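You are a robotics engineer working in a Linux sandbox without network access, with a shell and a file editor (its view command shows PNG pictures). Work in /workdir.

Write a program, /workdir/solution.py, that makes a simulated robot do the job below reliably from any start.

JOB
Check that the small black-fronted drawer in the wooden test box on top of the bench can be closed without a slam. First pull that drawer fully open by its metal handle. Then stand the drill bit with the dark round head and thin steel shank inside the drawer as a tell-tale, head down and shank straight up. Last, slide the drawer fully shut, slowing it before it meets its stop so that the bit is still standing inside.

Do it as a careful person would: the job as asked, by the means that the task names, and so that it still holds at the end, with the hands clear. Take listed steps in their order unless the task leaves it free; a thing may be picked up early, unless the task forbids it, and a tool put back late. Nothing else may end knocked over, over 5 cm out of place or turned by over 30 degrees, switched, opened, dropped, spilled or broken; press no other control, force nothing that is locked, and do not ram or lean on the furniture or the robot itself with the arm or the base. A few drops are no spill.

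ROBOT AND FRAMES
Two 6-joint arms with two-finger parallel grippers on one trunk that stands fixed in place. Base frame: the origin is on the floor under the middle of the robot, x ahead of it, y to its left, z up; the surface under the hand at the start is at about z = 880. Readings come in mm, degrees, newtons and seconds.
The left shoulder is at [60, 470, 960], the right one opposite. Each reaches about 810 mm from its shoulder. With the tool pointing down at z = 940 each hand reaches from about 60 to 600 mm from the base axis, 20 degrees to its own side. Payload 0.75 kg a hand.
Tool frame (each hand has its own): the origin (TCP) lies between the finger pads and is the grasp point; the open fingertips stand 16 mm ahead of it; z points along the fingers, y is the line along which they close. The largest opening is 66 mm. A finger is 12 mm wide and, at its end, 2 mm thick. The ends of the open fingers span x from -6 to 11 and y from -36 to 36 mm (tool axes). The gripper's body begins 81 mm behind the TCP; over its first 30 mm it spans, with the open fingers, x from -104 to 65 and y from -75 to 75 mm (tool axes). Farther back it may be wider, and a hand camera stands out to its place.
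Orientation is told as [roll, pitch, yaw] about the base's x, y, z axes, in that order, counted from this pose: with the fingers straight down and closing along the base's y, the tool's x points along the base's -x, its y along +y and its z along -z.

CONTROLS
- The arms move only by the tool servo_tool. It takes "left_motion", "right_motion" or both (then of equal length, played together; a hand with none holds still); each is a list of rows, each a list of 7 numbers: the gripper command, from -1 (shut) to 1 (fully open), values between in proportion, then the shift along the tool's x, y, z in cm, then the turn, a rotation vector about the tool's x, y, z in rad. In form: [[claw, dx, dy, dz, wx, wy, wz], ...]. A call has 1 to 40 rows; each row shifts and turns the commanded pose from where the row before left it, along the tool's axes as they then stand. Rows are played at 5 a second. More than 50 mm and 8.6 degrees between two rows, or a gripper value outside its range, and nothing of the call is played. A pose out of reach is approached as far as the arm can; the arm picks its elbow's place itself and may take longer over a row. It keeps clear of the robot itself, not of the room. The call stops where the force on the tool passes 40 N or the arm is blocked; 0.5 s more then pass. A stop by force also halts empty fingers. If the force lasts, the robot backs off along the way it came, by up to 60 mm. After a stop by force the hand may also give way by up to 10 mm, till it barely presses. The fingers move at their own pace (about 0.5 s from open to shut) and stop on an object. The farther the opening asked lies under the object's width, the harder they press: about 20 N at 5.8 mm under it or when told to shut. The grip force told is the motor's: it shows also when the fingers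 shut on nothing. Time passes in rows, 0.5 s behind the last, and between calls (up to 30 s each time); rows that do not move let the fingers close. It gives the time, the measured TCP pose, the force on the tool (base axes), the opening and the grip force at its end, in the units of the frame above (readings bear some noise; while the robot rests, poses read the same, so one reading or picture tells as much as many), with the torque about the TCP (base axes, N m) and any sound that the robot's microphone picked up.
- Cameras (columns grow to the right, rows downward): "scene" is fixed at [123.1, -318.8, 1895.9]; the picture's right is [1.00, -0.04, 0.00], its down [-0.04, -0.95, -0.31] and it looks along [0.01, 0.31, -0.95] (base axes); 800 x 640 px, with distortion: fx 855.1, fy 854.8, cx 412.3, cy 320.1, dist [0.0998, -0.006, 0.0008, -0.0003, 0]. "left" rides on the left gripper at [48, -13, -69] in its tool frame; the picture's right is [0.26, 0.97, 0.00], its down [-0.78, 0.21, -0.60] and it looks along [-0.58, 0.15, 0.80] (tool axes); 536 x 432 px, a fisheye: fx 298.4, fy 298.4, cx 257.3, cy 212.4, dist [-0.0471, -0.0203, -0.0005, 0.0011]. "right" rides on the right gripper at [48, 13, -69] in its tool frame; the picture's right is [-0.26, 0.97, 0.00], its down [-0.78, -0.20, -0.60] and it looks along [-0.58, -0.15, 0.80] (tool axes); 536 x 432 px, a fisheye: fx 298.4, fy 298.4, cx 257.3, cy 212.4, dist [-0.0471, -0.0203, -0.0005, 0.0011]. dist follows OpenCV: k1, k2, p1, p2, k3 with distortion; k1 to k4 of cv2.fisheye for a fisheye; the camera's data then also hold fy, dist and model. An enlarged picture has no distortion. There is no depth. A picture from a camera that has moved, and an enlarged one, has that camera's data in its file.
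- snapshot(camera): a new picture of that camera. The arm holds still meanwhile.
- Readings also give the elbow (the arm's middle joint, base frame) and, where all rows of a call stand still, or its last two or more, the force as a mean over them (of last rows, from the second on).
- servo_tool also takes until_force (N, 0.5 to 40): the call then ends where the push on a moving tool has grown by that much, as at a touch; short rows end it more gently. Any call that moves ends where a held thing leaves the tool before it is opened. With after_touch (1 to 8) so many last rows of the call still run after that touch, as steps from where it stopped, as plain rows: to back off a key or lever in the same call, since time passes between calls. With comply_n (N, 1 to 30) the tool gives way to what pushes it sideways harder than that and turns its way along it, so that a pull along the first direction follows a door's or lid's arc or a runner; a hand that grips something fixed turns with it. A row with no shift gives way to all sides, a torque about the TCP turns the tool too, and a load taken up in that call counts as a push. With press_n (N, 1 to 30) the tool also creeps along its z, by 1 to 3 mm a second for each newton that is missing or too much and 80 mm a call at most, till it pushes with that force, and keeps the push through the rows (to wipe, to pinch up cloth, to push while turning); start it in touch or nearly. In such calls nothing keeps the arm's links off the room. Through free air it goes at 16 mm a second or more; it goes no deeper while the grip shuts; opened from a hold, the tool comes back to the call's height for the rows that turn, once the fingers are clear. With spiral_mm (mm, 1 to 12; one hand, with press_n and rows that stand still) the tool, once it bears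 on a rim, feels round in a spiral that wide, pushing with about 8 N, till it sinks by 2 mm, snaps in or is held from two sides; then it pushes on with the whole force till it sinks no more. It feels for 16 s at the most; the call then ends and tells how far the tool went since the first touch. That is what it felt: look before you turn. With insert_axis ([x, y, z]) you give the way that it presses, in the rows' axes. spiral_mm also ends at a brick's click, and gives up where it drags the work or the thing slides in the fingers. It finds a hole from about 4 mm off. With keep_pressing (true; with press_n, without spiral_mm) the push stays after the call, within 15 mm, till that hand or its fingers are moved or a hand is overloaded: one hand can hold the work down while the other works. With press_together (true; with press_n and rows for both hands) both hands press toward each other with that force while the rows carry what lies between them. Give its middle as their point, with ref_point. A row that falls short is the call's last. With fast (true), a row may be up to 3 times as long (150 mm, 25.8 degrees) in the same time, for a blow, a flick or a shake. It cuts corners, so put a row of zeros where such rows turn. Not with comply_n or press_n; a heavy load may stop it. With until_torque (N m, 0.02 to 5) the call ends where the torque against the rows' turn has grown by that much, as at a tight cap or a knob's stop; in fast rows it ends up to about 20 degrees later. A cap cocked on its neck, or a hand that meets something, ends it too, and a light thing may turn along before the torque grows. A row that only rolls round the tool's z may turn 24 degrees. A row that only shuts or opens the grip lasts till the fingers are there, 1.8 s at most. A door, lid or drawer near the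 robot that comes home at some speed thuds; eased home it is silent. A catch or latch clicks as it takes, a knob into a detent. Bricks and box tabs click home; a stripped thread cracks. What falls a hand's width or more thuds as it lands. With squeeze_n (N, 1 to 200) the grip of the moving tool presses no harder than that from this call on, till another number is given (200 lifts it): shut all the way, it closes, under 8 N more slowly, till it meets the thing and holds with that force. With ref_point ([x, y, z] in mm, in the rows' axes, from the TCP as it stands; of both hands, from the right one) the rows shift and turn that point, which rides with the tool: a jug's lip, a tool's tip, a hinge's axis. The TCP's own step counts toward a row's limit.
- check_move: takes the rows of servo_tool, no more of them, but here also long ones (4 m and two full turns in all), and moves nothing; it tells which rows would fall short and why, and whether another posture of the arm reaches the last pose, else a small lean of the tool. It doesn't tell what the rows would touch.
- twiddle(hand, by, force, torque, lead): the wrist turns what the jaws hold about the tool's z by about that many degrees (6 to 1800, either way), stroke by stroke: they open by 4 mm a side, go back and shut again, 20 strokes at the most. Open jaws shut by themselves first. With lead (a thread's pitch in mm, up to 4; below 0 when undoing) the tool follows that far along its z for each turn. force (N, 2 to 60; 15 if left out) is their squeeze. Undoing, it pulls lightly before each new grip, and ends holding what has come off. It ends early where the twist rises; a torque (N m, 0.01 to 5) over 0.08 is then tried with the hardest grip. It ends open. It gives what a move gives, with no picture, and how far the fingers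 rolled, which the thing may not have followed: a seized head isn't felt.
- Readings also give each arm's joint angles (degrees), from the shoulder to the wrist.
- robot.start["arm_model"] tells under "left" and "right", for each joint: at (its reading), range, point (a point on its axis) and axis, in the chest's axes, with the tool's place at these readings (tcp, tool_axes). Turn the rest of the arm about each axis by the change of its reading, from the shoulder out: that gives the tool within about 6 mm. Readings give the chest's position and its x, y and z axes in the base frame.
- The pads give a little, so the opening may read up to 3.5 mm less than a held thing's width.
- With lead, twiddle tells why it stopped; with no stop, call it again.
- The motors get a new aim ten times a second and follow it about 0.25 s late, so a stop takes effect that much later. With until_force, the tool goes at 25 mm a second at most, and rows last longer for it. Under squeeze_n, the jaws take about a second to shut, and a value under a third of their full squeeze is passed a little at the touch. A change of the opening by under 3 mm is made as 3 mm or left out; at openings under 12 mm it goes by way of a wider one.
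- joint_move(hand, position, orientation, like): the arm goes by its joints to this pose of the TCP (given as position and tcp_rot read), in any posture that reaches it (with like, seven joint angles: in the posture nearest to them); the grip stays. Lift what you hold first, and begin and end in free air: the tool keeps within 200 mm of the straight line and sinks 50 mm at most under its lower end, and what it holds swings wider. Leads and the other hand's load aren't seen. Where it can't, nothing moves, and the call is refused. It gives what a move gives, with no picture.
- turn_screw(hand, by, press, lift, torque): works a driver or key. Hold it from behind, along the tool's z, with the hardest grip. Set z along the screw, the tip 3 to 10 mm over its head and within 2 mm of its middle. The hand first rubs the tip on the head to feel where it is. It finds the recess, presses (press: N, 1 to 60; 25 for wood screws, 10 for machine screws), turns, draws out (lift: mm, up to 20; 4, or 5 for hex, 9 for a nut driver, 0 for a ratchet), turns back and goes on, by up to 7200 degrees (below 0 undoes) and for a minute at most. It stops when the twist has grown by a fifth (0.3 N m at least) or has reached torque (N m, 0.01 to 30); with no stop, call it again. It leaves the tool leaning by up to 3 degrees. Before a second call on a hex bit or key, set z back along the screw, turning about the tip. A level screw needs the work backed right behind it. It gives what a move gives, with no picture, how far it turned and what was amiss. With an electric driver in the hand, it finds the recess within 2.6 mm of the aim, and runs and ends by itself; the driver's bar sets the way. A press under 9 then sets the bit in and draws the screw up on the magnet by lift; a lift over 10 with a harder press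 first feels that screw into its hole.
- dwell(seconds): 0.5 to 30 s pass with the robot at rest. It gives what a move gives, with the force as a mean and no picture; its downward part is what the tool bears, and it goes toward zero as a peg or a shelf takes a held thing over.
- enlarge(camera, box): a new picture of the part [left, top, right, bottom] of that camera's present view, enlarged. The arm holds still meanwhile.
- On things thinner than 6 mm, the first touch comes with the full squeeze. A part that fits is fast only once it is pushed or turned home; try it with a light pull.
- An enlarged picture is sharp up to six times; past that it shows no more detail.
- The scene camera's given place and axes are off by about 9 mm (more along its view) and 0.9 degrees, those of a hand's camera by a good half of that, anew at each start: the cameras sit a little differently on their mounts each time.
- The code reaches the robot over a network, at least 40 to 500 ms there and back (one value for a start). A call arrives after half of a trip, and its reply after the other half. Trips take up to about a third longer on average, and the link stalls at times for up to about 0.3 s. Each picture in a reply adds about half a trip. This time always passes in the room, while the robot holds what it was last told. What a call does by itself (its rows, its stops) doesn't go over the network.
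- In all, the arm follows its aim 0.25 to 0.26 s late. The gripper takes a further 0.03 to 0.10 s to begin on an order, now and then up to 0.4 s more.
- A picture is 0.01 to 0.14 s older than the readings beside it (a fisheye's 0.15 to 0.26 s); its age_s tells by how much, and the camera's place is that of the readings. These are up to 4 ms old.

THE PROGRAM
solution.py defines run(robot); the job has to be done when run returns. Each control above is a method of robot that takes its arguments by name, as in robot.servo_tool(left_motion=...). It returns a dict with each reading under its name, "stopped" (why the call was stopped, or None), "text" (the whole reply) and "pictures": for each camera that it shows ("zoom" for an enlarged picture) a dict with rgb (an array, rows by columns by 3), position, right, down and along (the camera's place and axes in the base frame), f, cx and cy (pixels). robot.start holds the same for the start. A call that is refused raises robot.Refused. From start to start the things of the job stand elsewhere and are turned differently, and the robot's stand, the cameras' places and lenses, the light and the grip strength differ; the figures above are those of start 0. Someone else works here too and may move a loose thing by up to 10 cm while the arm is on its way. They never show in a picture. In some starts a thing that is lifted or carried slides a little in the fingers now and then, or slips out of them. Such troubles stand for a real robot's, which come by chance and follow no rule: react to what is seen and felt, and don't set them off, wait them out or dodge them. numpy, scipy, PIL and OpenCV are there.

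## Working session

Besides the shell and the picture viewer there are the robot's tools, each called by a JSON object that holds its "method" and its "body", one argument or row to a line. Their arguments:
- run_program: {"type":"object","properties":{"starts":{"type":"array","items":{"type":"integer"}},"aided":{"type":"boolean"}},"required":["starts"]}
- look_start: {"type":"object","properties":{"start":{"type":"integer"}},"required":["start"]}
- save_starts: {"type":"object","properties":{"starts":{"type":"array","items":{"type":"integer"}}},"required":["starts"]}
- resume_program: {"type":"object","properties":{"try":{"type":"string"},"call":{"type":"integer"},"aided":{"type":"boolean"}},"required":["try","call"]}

Start 0 reads:
time_s: 0.0
left_position: [268.5, 109.1, 1088.7]
left_tcp_rot: [0.5, 0.5, 0.4]
left_contact_force: [-0.5, -0.3, -1.5]
left_torque: [0.03, -0.02, 0.0]
left_finger_gap: 66.0
left_grip_force: 0.1
left_joint angles: [59.9, 12.5, 0.0, 68.2, 0.2, 100.0, 60.2]
left_elbow: [122.0, 364.0, 1240.1]
right_position: [263.9, -120.4, 1095.9]
right_tcp_rot: [-0.5, 0.2, 0.0]
right_contact_force: [0.4, -0.1, 0.4]
right_torque: [0.1, 0.02, -0.01]
right_finger_gap: 66.0
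right_grip_force: 0.0
right_joint angles: [59.8, 10.1, 0.0, 70.2, -0.1, 100.3, 59.7]
right_elbow: [116.0, -374.0, 1245.1]
chest position: [-0.1, -0.1, 959.9]
chest axes: [[1.0, 0.0, 0.0], [0.0, 1.0, 0.0], [0.0, 0.0, 1.0]]
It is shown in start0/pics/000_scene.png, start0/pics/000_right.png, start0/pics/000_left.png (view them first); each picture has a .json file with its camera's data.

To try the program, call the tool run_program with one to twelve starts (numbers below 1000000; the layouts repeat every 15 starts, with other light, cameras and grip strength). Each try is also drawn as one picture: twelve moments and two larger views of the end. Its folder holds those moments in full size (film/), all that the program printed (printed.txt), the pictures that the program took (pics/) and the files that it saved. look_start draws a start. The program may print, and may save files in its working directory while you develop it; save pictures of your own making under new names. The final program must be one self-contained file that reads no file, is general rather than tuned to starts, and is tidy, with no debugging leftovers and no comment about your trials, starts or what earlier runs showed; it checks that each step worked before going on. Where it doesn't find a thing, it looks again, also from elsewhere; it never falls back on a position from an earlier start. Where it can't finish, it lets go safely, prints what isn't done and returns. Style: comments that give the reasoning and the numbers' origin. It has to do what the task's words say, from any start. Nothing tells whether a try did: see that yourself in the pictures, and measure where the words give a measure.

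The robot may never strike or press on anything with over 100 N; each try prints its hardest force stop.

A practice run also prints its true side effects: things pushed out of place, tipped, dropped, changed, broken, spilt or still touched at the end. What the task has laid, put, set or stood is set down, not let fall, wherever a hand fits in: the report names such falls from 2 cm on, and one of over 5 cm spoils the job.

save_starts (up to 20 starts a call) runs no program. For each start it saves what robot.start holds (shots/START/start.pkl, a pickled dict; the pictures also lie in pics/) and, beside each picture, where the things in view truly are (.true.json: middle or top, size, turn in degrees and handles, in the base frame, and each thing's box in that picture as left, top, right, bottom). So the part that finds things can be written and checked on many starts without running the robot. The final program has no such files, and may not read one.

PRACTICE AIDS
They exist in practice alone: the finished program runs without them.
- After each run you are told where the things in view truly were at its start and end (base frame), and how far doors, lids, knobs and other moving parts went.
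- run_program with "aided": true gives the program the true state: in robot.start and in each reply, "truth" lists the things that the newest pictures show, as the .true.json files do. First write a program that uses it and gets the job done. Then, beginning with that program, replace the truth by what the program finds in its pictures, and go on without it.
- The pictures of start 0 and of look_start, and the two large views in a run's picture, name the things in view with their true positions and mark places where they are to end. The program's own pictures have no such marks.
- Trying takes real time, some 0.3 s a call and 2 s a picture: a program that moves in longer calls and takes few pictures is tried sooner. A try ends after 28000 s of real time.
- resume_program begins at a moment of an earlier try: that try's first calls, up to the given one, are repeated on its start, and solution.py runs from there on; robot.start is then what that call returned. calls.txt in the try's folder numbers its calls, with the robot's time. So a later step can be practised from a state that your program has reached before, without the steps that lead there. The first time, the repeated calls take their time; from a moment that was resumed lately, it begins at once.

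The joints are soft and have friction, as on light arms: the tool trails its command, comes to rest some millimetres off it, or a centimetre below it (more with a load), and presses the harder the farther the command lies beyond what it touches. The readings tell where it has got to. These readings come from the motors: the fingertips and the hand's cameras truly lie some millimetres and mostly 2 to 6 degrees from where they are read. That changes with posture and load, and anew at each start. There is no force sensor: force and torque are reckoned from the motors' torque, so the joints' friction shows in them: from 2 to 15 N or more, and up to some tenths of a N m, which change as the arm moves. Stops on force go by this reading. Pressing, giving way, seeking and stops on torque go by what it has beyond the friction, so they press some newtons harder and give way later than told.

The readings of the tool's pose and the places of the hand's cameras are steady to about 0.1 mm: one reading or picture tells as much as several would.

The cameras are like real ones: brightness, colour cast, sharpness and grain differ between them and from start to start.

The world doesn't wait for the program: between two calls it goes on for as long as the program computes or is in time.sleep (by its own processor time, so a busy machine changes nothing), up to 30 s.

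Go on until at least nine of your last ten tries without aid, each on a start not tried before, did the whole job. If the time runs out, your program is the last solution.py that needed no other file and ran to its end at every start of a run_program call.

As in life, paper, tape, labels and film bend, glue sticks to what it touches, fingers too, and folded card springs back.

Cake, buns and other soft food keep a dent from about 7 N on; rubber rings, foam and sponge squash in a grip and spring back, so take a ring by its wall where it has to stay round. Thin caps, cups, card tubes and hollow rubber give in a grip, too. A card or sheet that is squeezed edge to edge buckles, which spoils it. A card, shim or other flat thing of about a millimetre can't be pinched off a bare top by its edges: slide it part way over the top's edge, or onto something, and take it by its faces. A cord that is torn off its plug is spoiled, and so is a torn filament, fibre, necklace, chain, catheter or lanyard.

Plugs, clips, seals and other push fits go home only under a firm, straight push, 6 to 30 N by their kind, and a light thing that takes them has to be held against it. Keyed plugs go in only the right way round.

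```bash
cd /workdir; ls -laR . | head -50; cat start0/pics/*.json; nproc; free -g; python3 -c "import cv2, scipy, numpy; print(cv2.__version__, scipy.__version__, numpy.__version__)"
```

```text
.:
total 16
drwxr-xr-x  4 agent agent 4096 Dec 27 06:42 .
drwxr-xr-x 22 root  root  4096 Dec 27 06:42 ..
drwxr-xr-x  2 agent agent 4096 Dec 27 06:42 pics
drwxr-xr-x  3 agent agent 4096 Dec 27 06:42 start0

./pics:
total 8
drwxr-xr-x 2 agent agent 4096 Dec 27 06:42 .
drwxr-xr-x 4 agent agent 4096 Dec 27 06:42 ..

./start0:
total 12
drwxr-xr-x 3 agent agent 4096 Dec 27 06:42 .
drwxr-xr-x 4 agent agent 4096 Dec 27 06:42 ..
drwxr-xr-x 2 agent agent 4096 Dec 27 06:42 pics

./start0/pics:
total 1376
drwxr-xr-x 2 agent agent   4096 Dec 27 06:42 .
drwxr-xr-x 3 agent agent   4096 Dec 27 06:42 ..
-rw-r--r-- 1 agent agent    271 Jan  1  1970 000_left.json
-rw-r--r-- 1 agent agent 333386 Jan  1  1970 000_left.png
-rw-r--r-- 1 agent agent    277 Jan  1  1970 000_right.json
-rw-r--r-- 1 agent agent 323200 Jan  1  1970 000_right.png
-rw-r--r-- 1 agent agent    273 Jan  1  1970 000_scene.json
-rw-r--r-- 1 agent agent 728606 Jan  1  1970 000_scene.png
{"position": [221.3, 96.2, 1158.2], "right": [-0.2623, 0.965, 0.0101], "down": [0.7792, 0.2056, 0.592], "along": [0.5692, 0.1631, -0.8059], "f": 298.4, "cx": 257.3, "cy": 212.4, "fy": 298.4, "dist": [-0.0471, -0.0203, -0.0005, 0.0011], "model": "fisheye", "age_s": 0.197}{"position": [215.8, -108.8, 1166.2], "right": [0.2559, 0.9666, -0.0101], "down": [0.7775, -0.1996, 0.5964], "along": [0.5745, -0.1605, -0.8027], "f": 298.4, "cx": 257.3, "cy": 212.4, "fy": 298.4, "dist": [-0.0471, -0.0203, -0.0005, 0.0011], "model": "fisheye", "age_s": 0.175}{"position": [123.1, -318.8, 1895.9], "right": [0.9992, -0.0407, 0.0], "down": [-0.0387, -0.9499, -0.3102],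 "along": [0.0126, 0.31, -0.9507], "f": 855.1, "cx": 412.3, "cy": 320.1, "fy": 854.8, "dist": [0.0998, -0.006, 0.0008, -0.0003, 0], "model": "radial", "age_s": 0.063}2
               total        used        free      shared  buff/cache   available
Mem:               3           0           3           0           0           3
Swap:              0           0           0
4.12.0 1.16.1 2.3.5
```

View /workdir/start0/pics/000_scene.png

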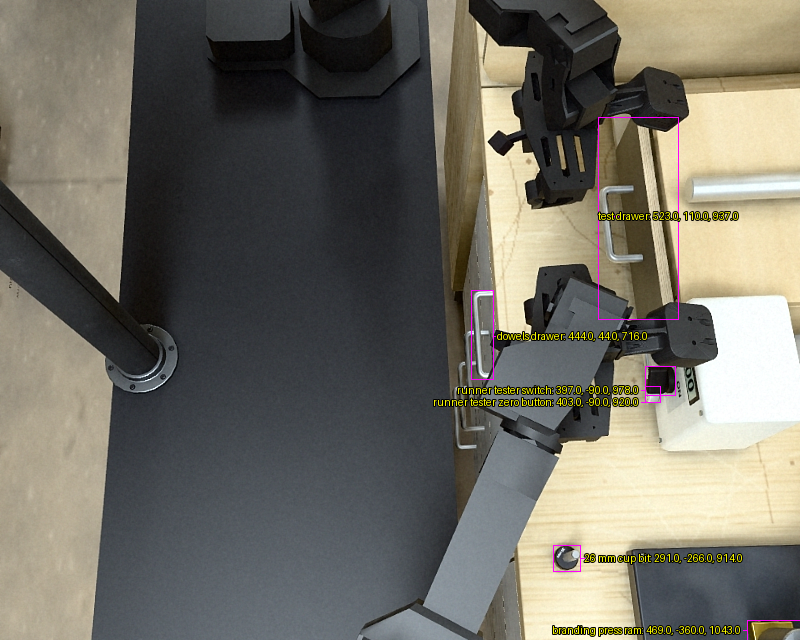

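View /workdir/start0/pics/000_right.png

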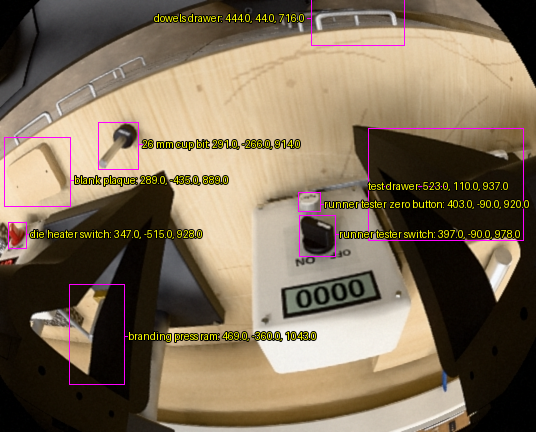

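View /workdir/start0/pics/000_left.png

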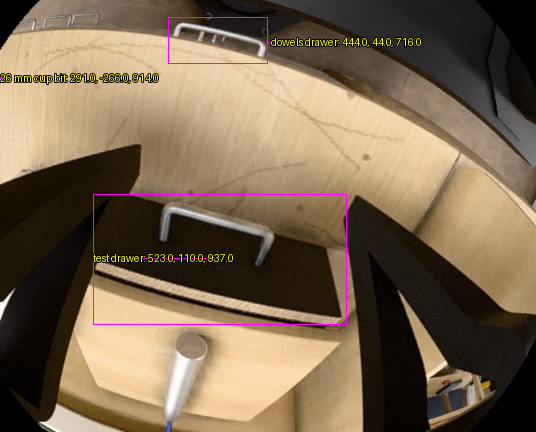

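{"method": "save_starts", "body": {
  "starts": [0,1,2,3,4,5,6,7,8,9,10,11,12,13,14,15,16,17,18,19]
}}

```text
shots/0: start.pkl, pics/000_scene.true.json, pics/000_right.true.json, pics/000_left.true.json
shots/1: start.pkl, pics/000_scene.true.json, pics/000_right.true.json, pics/000_left.true.json
shots/2: start.pkl, pics/000_scene.true.json, pics/000_right.true.json, pics/000_left.true.json
shots/3: start.pkl, pics/000_scene.true.json, pics/000_right.true.json, pics/000_left.true.json
shots/4: start.pkl, pics/000_scene.true.json, pics/000_right.true.json, pics/000_left.true.json
shots/5: start.pkl, pics/000_scene.true.json, pics/000_right.true.json, pics/000_left.true.json
shots/6: start.pkl, pics/000_scene.true.json, pics/000_right.true.json, pics/000_left.true.json
shots/7: start.pkl, pics/000_scene.true.json, pics/000_right.true.json, pics/000_left.true.json
shots/8: start.pkl, pics/000_scene.true.json, pics/000_right.true.json, pics/000_left.true.json
shots/9: start.pkl, pics/000_scene.true.json, pics/000_right.true.json, pics/000_left.true.json
shots/10: start.pkl, pics/000_scene.true.json, pics/000_right.true.json, pics/000_left.true.json
shots/11: start.pkl, pics/000_scene.true.json, pics/000_right.true.json, pics/000_left.true.json
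shots/12: start.pkl, pics/000_scene.true.json, pics/000_right.true.json, pics/000_left.true.json
shots/13: start.pkl, pics/000_scene.true.json, pics/000_right.true.json, pics/000_left.true.json
shots/14: start.pkl, pics/000_scene.true.json, pics/000_right.true.json, pics/000_left.true.json
shots/15: start.pkl, pics/000_scene.true.json, pics/000_right.true.json, pics/000_left.true.json
shots/16: start.pkl, pics/000_scene.true.json, pics/000_right.true.json, pics/000_left.true.json
shots/17: start.pkl, pics/000_scene.true.json, pics/000_right.true.json, pics/000_left.true.json
shots/18: start.pkl, pics/000_scene.true.json, pics/000_right.true.json, pics/000_left.true.json
shots/19: start.pkl, pics/000_scene.true.json, pics/000_right.true.json, pics/000_left.true.json
```

{"method": "look_start", "body": {
  "start": 1
}}

```text
time_s: 0.0
left_position: [289.4, 750.5, 1071.2]
left_tcp_rot: [-0.1, 0.0, -0.1]
left_contact_force: [-0.3, -0.8, -0.9]
left_torque: [0.03, -0.04, 0.01]
left_finger_gap: 65.9
left_grip_force: 0.1
left_joint angles: [-50.7, 0.6, 0.0, 87.2, 0.0, 92.3, -50.8]
left_elbow: [99.9, 518.9, 1259.0]
right_position: [278.0, -82.6, 1067.8]
right_tcp_rot: [-0.6, 0.2, 0.1]
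right_contact_force: [0.0, -0.4, 0.2]
right_torque: [0.0, -0.03, 0.02]
right_finger_gap: 65.9
right_grip_force: 0.1
right_joint angles: [60.7, 18.0, 0.0, 64.2, 0.0, 98.4, 60.5]
right_elbow: [133.0, -340.0, 1227.1]
chest position: [-0.1, -0.1, 960.1]
chest axes: [[1.0, 0.0, 0.0], [0.0, 1.0, 0.0], [0.0, 0.0, 1.0]]
pictures: runs/002_start1/pics/000_scene.png, runs/002_start1/pics/000_right.png, runs/002_start1/pics/000_left.png
```

```bash
cd /workdir; ls shots/0 shots/0/pics; cat shots/0/pics/000_scene.true.json; echo; python3 -c "
import pickle,pprint
s=pickle.load(open('shots/0/start.pkl','rb'))
for k,v in s.items():
    if k=='pictures':
        for c,p in v.items(): print(c,{a:(b if a!='rgb' else b.shape) for a,b in p.items()})
    else: print(k,':');pprint.pprint(v,width=200)
"
```

```text
shots/0:
pics
start.pkl

shots/0/pics:
000_left.json
000_left.png
000_left.true.json
000_right.json
000_right.png
000_right.true.json
000_scene.json
000_scene.png
000_scene.true.json
{"time_s": 0.0, "things": [{"name": "test drawer", "centre": [523.0, 110.0, 937.0], "handles": [[368.0, 110.0, 948.0]], "moves": "slides", "axis": [-1.0, 0.0, 0.0], "now": 0.0, "shut_open": [0.0, 220.0], "box": [598, 117, 678, 319]}, {"name": "26 mm cup bit", "centre": [291.0, -266.0, 914.0], "size": [26.0, 26.0, 69.0], "yaw": -130.0, "tilt": 0, "foot_top_z": [880.0, 949.0], "box": [553, 545, 580, 571]}, {"name": "runner tester switch", "centre": [397.0, -90.0, 978.0], "handles": [[391.0, -90.0, 978.0]], "moves": "turns", "axis": [1.0, 0.0, 0.0], "pivot": [409.0, -90.0, 978.0], "now": -0.0, "shut_open": [0.0, 90.0], "box": [645, 366, 675, 395]}, {"name": "runner tester zero button", "centre": [403.0, -90.0, 920.0], "handles": [[397.0, -90.0, 920.0]], "moves": "slides", "axis": [1.0, 0.0, 0.0], "now":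 -0.0, "shut_open": [0.0, 5.0], "box": [645, 386, 660, 402]}, {"name": "branding press ram", "centre": [469.0, -360.0, 1043.0], "moves": "slides", "axis": [0.0, 0.0, -1.0], "now": -0.0, "shut_open": [0.0, 44.0], "box": [747, 620, 812, 655]}, {"name": "blank plaque", "centre": [289.0, -435.0, 889.0], "size": [100.0, 70.0, 18.0], "yaw": -90.0, "tilt": 0, "foot_top_z": [880.0, 898.0]}, {"name": "dowels drawer", "centre": [444.0, 44.0, 716.0], "handles": [[226.0, 44.0, 740.0]], "moves": "slides", "axis": [-1.0, 0.0, 0.0], "now": 0.0, "shut_open": [0.0, 336.0], "box": [471, 290, 493, 379]}, {"name": "die heater switch", "centre": [347.0, -515.0, 928.0], "handles": [[341.0, -515.0, 928.0]], "moves": "turns", "axis": [1.0, 0.0, 0.0], "pivot": [359.0, -515.0, 928.0], "now": -0.0, "shut_open": [0.0, 90.0]}]}
stopped :
None
text :
('time_s: 0.0\n'
 'left_position: [268.5, 109.1, 1088.7]\n'
 'left_tcp_rot: [0.5, 0.5, 0.4]\n'
 'left_contact_force: [-0.5, -0.3, -1.5]\n'
 'left_torque: [0.03, -0.02, 0.0]\n'
 'left_finger_gap: 66.0\n'
 'left_grip_force: 0.1\n'
 'left_joint angles: [59.9, 12.5, 0.0, 68.2, 0.2, 100.0, 60.2]\n'
 'left_elbow: [122.0, 364.0, 1240.1]\n'
 'right_position: [263.9, -120.4, 1095.9]\n'
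 'right_tcp_rot: [-0.5, 0.2, 0.0]\n'
 'right_contact_force: [0.4, -0.1, 0.4]\n'
 'right_torque: [0.1, 0.02, -0.01]\n'
 'right_finger_gap: 66.0\n'
 'right_grip_force: 0.0\n'
 'right_joint angles: [59.8, 10.1, 0.0, 70.2, -0.1, 100.3, 59.7]\n'
 'right_elbow: [116.0, -374.0, 1245.1]\n'
 'chest position: [-0.1, -0.1, 959.9]\n'
 'chest axes: [[1.0, 0.0, 0.0], [0.0, 1.0, 0.0], [0.0, 0.0, 1.0]]')
time_s :
0.0
left_position :
[268.5, 109.1, 1088.7]
left_tcp_rot :
[0.5, 0.5, 0.4]
left_contact_force :
[-0.5, -0.3, -1.5]
left_torque :
[0.03, -0.02, 0.0]
left_finger_gap :
66.0
left_grip_force :
0.1
left_joint angles :
[59.9, 12.5, 0.0, 68.2, 0.2, 100.0, 60.2]
left_elbow :
[122.0, 364.0, 1240.1]
right_position :
[263.9, -120.4, 1095.9]
right_tcp_rot :
[-0.5, 0.2, 0.0]
right_contact_force :
[0.4, -0.1, 0.4]
right_torque :
[0.1, 0.02, -0.01]
right_finger_gap :
66.0
right_grip_force :
0.0
right_joint angles :
[59.8, 10.1, 0.0, 70.2, -0.1, 100.3, 59.7]
right_elbow :
[116.0, -374.0, 1245.1]
chest position :
[-0.1, -0.1, 959.9]
chest axes :
[[1.0, 0.0, 0.0], [0.0, 1.0, 0.0], [0.0, 0.0, 1.0]]
scene {'position': array([ 123.1, -318.8, 1895.9]), 'right': array([ 0.9992, -0.0407,  0.    ]), 'down': array([-0.0387, -0.9499, -0.3102]), 'along': array([ 0.0126,  0.31  , -0.9507]), 'f': 855.1, 'cx': 412.3, 'cy': 320.1, 'fy': 854.8, 'dist': array([ 0.0998, -0.006 ,  0.0008, -0.0003,  0.    ]), 'model': 'radial', 'age_s': 0.063, 'rgb': (640, 800, 3)}
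right {'position': array([ 215.8, -108.8, 1166.2]), 'right': array([ 0.2559,  0.9666, -0.0101]), 'down': array([ 0.7775, -0.1996,  0.5964]), 'along': array([ 0.5745, -0.1605, -0.8027]), 'f': 298.4, 'cx': 257.3, 'cy': 212.4, 'fy': 298.4, 'dist': array([-0.0471, -0.0203, -0.0005,  0.0011]), 'model': 'fisheye', 'age_s': 0.175, 'rgb': (432, 536, 3)}
left {'position': array([ 221.3,   96.2, 1158.2]), 'right': array([-0.2623,  0.965 ,  0.0101]), 'down': array([0.7792, 0.2056, 0.592 ]), 'along': array([ 0.5692,  0.1631, -0.8059]), 'f': 298.4, 'cx': 257.3, 'cy': 212.4, 'fy': 298.4, 'dist': array([-0.0471, -0.0203, -0.0005,  0.0011]), 'model': 'fisheye', 'age_s': 0.197, 'rgb': (432, 536, 3)}
arm_model :
{'left': {'at': [59.88, 12.49, 0.0, 68.2, 0.24, 99.96, 60.25],
          'axis': [[0.0, 0.0, -1.0], [0.865, 0.5018, 0.0], [0.0, 0.0, 0.0], [0.865, 0.5018, 0.0], [-0.4952, 0.8536, -0.1617], [0.8653, 0.5012, -0.0041], [0.0093, -0.0079, 0.9999]],
          'point': [[60.0, 470.0, -48.0], [60.0, 470.0, 0.0], [60.0, 470.0, 0.0], [121.7, 363.6, 280.0], [220.8, 192.9, 312.4], [270.3, 107.5, 328.5], [269.3, 108.3, 223.8]],
          'range': [[-175.0, 175.0], [-104.0, 70.0], [0.0, 0.0], [2.0, 178.0], [-175.0, 175.0], [-105.0, 126.0], [-175.0, 175.0]],
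          'slides': [False, False, False, False, False, False, False],
          'tcp': [268.5, 109.1, 128.8],
          'tool_axes': [[-0.9999, -0.0065, 0.0084], [-0.0064, 0.9999, 0.008], [-0.0085, 0.0079, -0.9999]]},
 'right': {'at': [59.78, 10.06, 0.0, 70.22, -0.07, 100.31, 59.71],
           'axis': [[0.0, 0.0, 1.0], [-0.8641, 0.5033, 0.0], [0.0, 0.0, 0.0], [-0.8641, 0.5033, 0.0], [0.4961, 0.8517, 0.1689], [-0.864, 0.5035, -0.0012], [-0.0041, -0.0095, -0.9999]],
           'point': [[60.0, -470.0, -48.1], [60.0, -470.0, 0.0], [60.0, -470.0, 0.0], [115.9, -374.0, 285.0], [215.1, -203.7, 318.8], [264.7, -118.5, 335.6], [264.3, -119.5, 230.9]],
           'range': [[-175.0, 175.0], [-104.0, 70.0], [0.0, 0.0], [2.0, 178.0], [-175.0, 175.0], [-105.0, 126.0], [-175.0, 175.0]],
           'slides': [False, False, False, False, False, False, False],
           'tcp': [264.0, -120.4, 135.9],
           'tool_axes': [[-1.0, -0.0002, 0.0033], [-0.0003, 1.0, -0.0095], [-0.0033, -0.0095, -0.9999]]}}
```

```bash
cd /workdir; mkdir -p view; python3 -c "
from PIL import Image
for g in range(3):
    im=Image.new('RGB',(2400,1280))
    for i in range(6):
        s=g*6+i
        im.paste(Image.open(f'shots/{s}/pics/000_scene.png'),((i%3)*800,(i//3)*640))
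    im.save(f'view/scenes{g}.png')
"
```

```text
(no output)
```

View /workdir/view/scenes0.png

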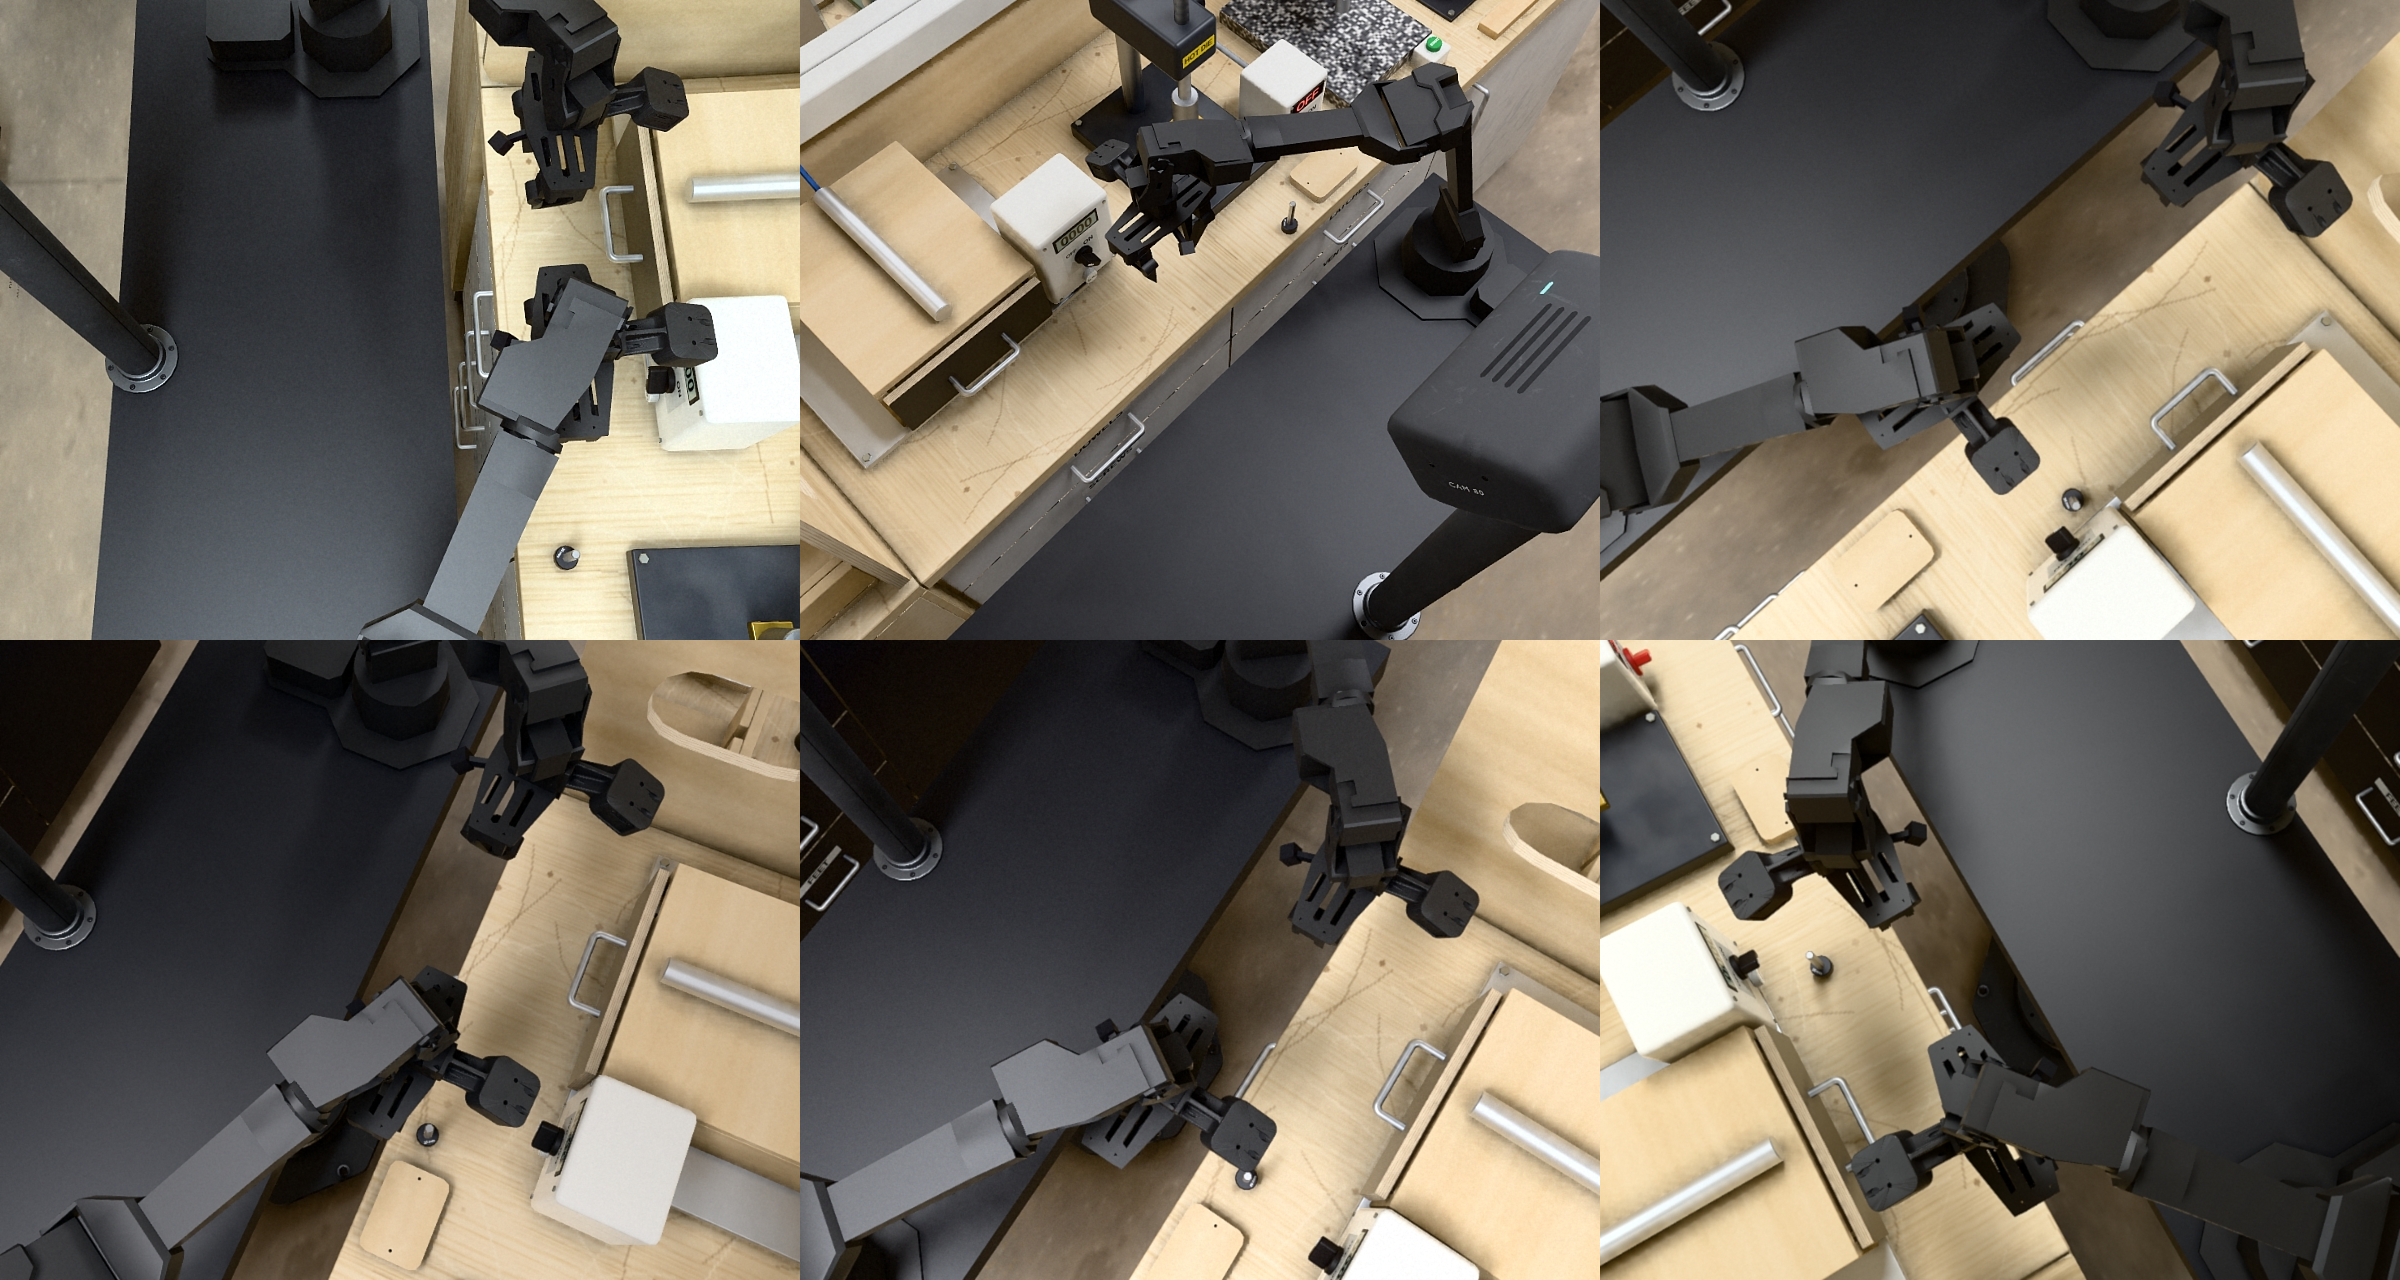

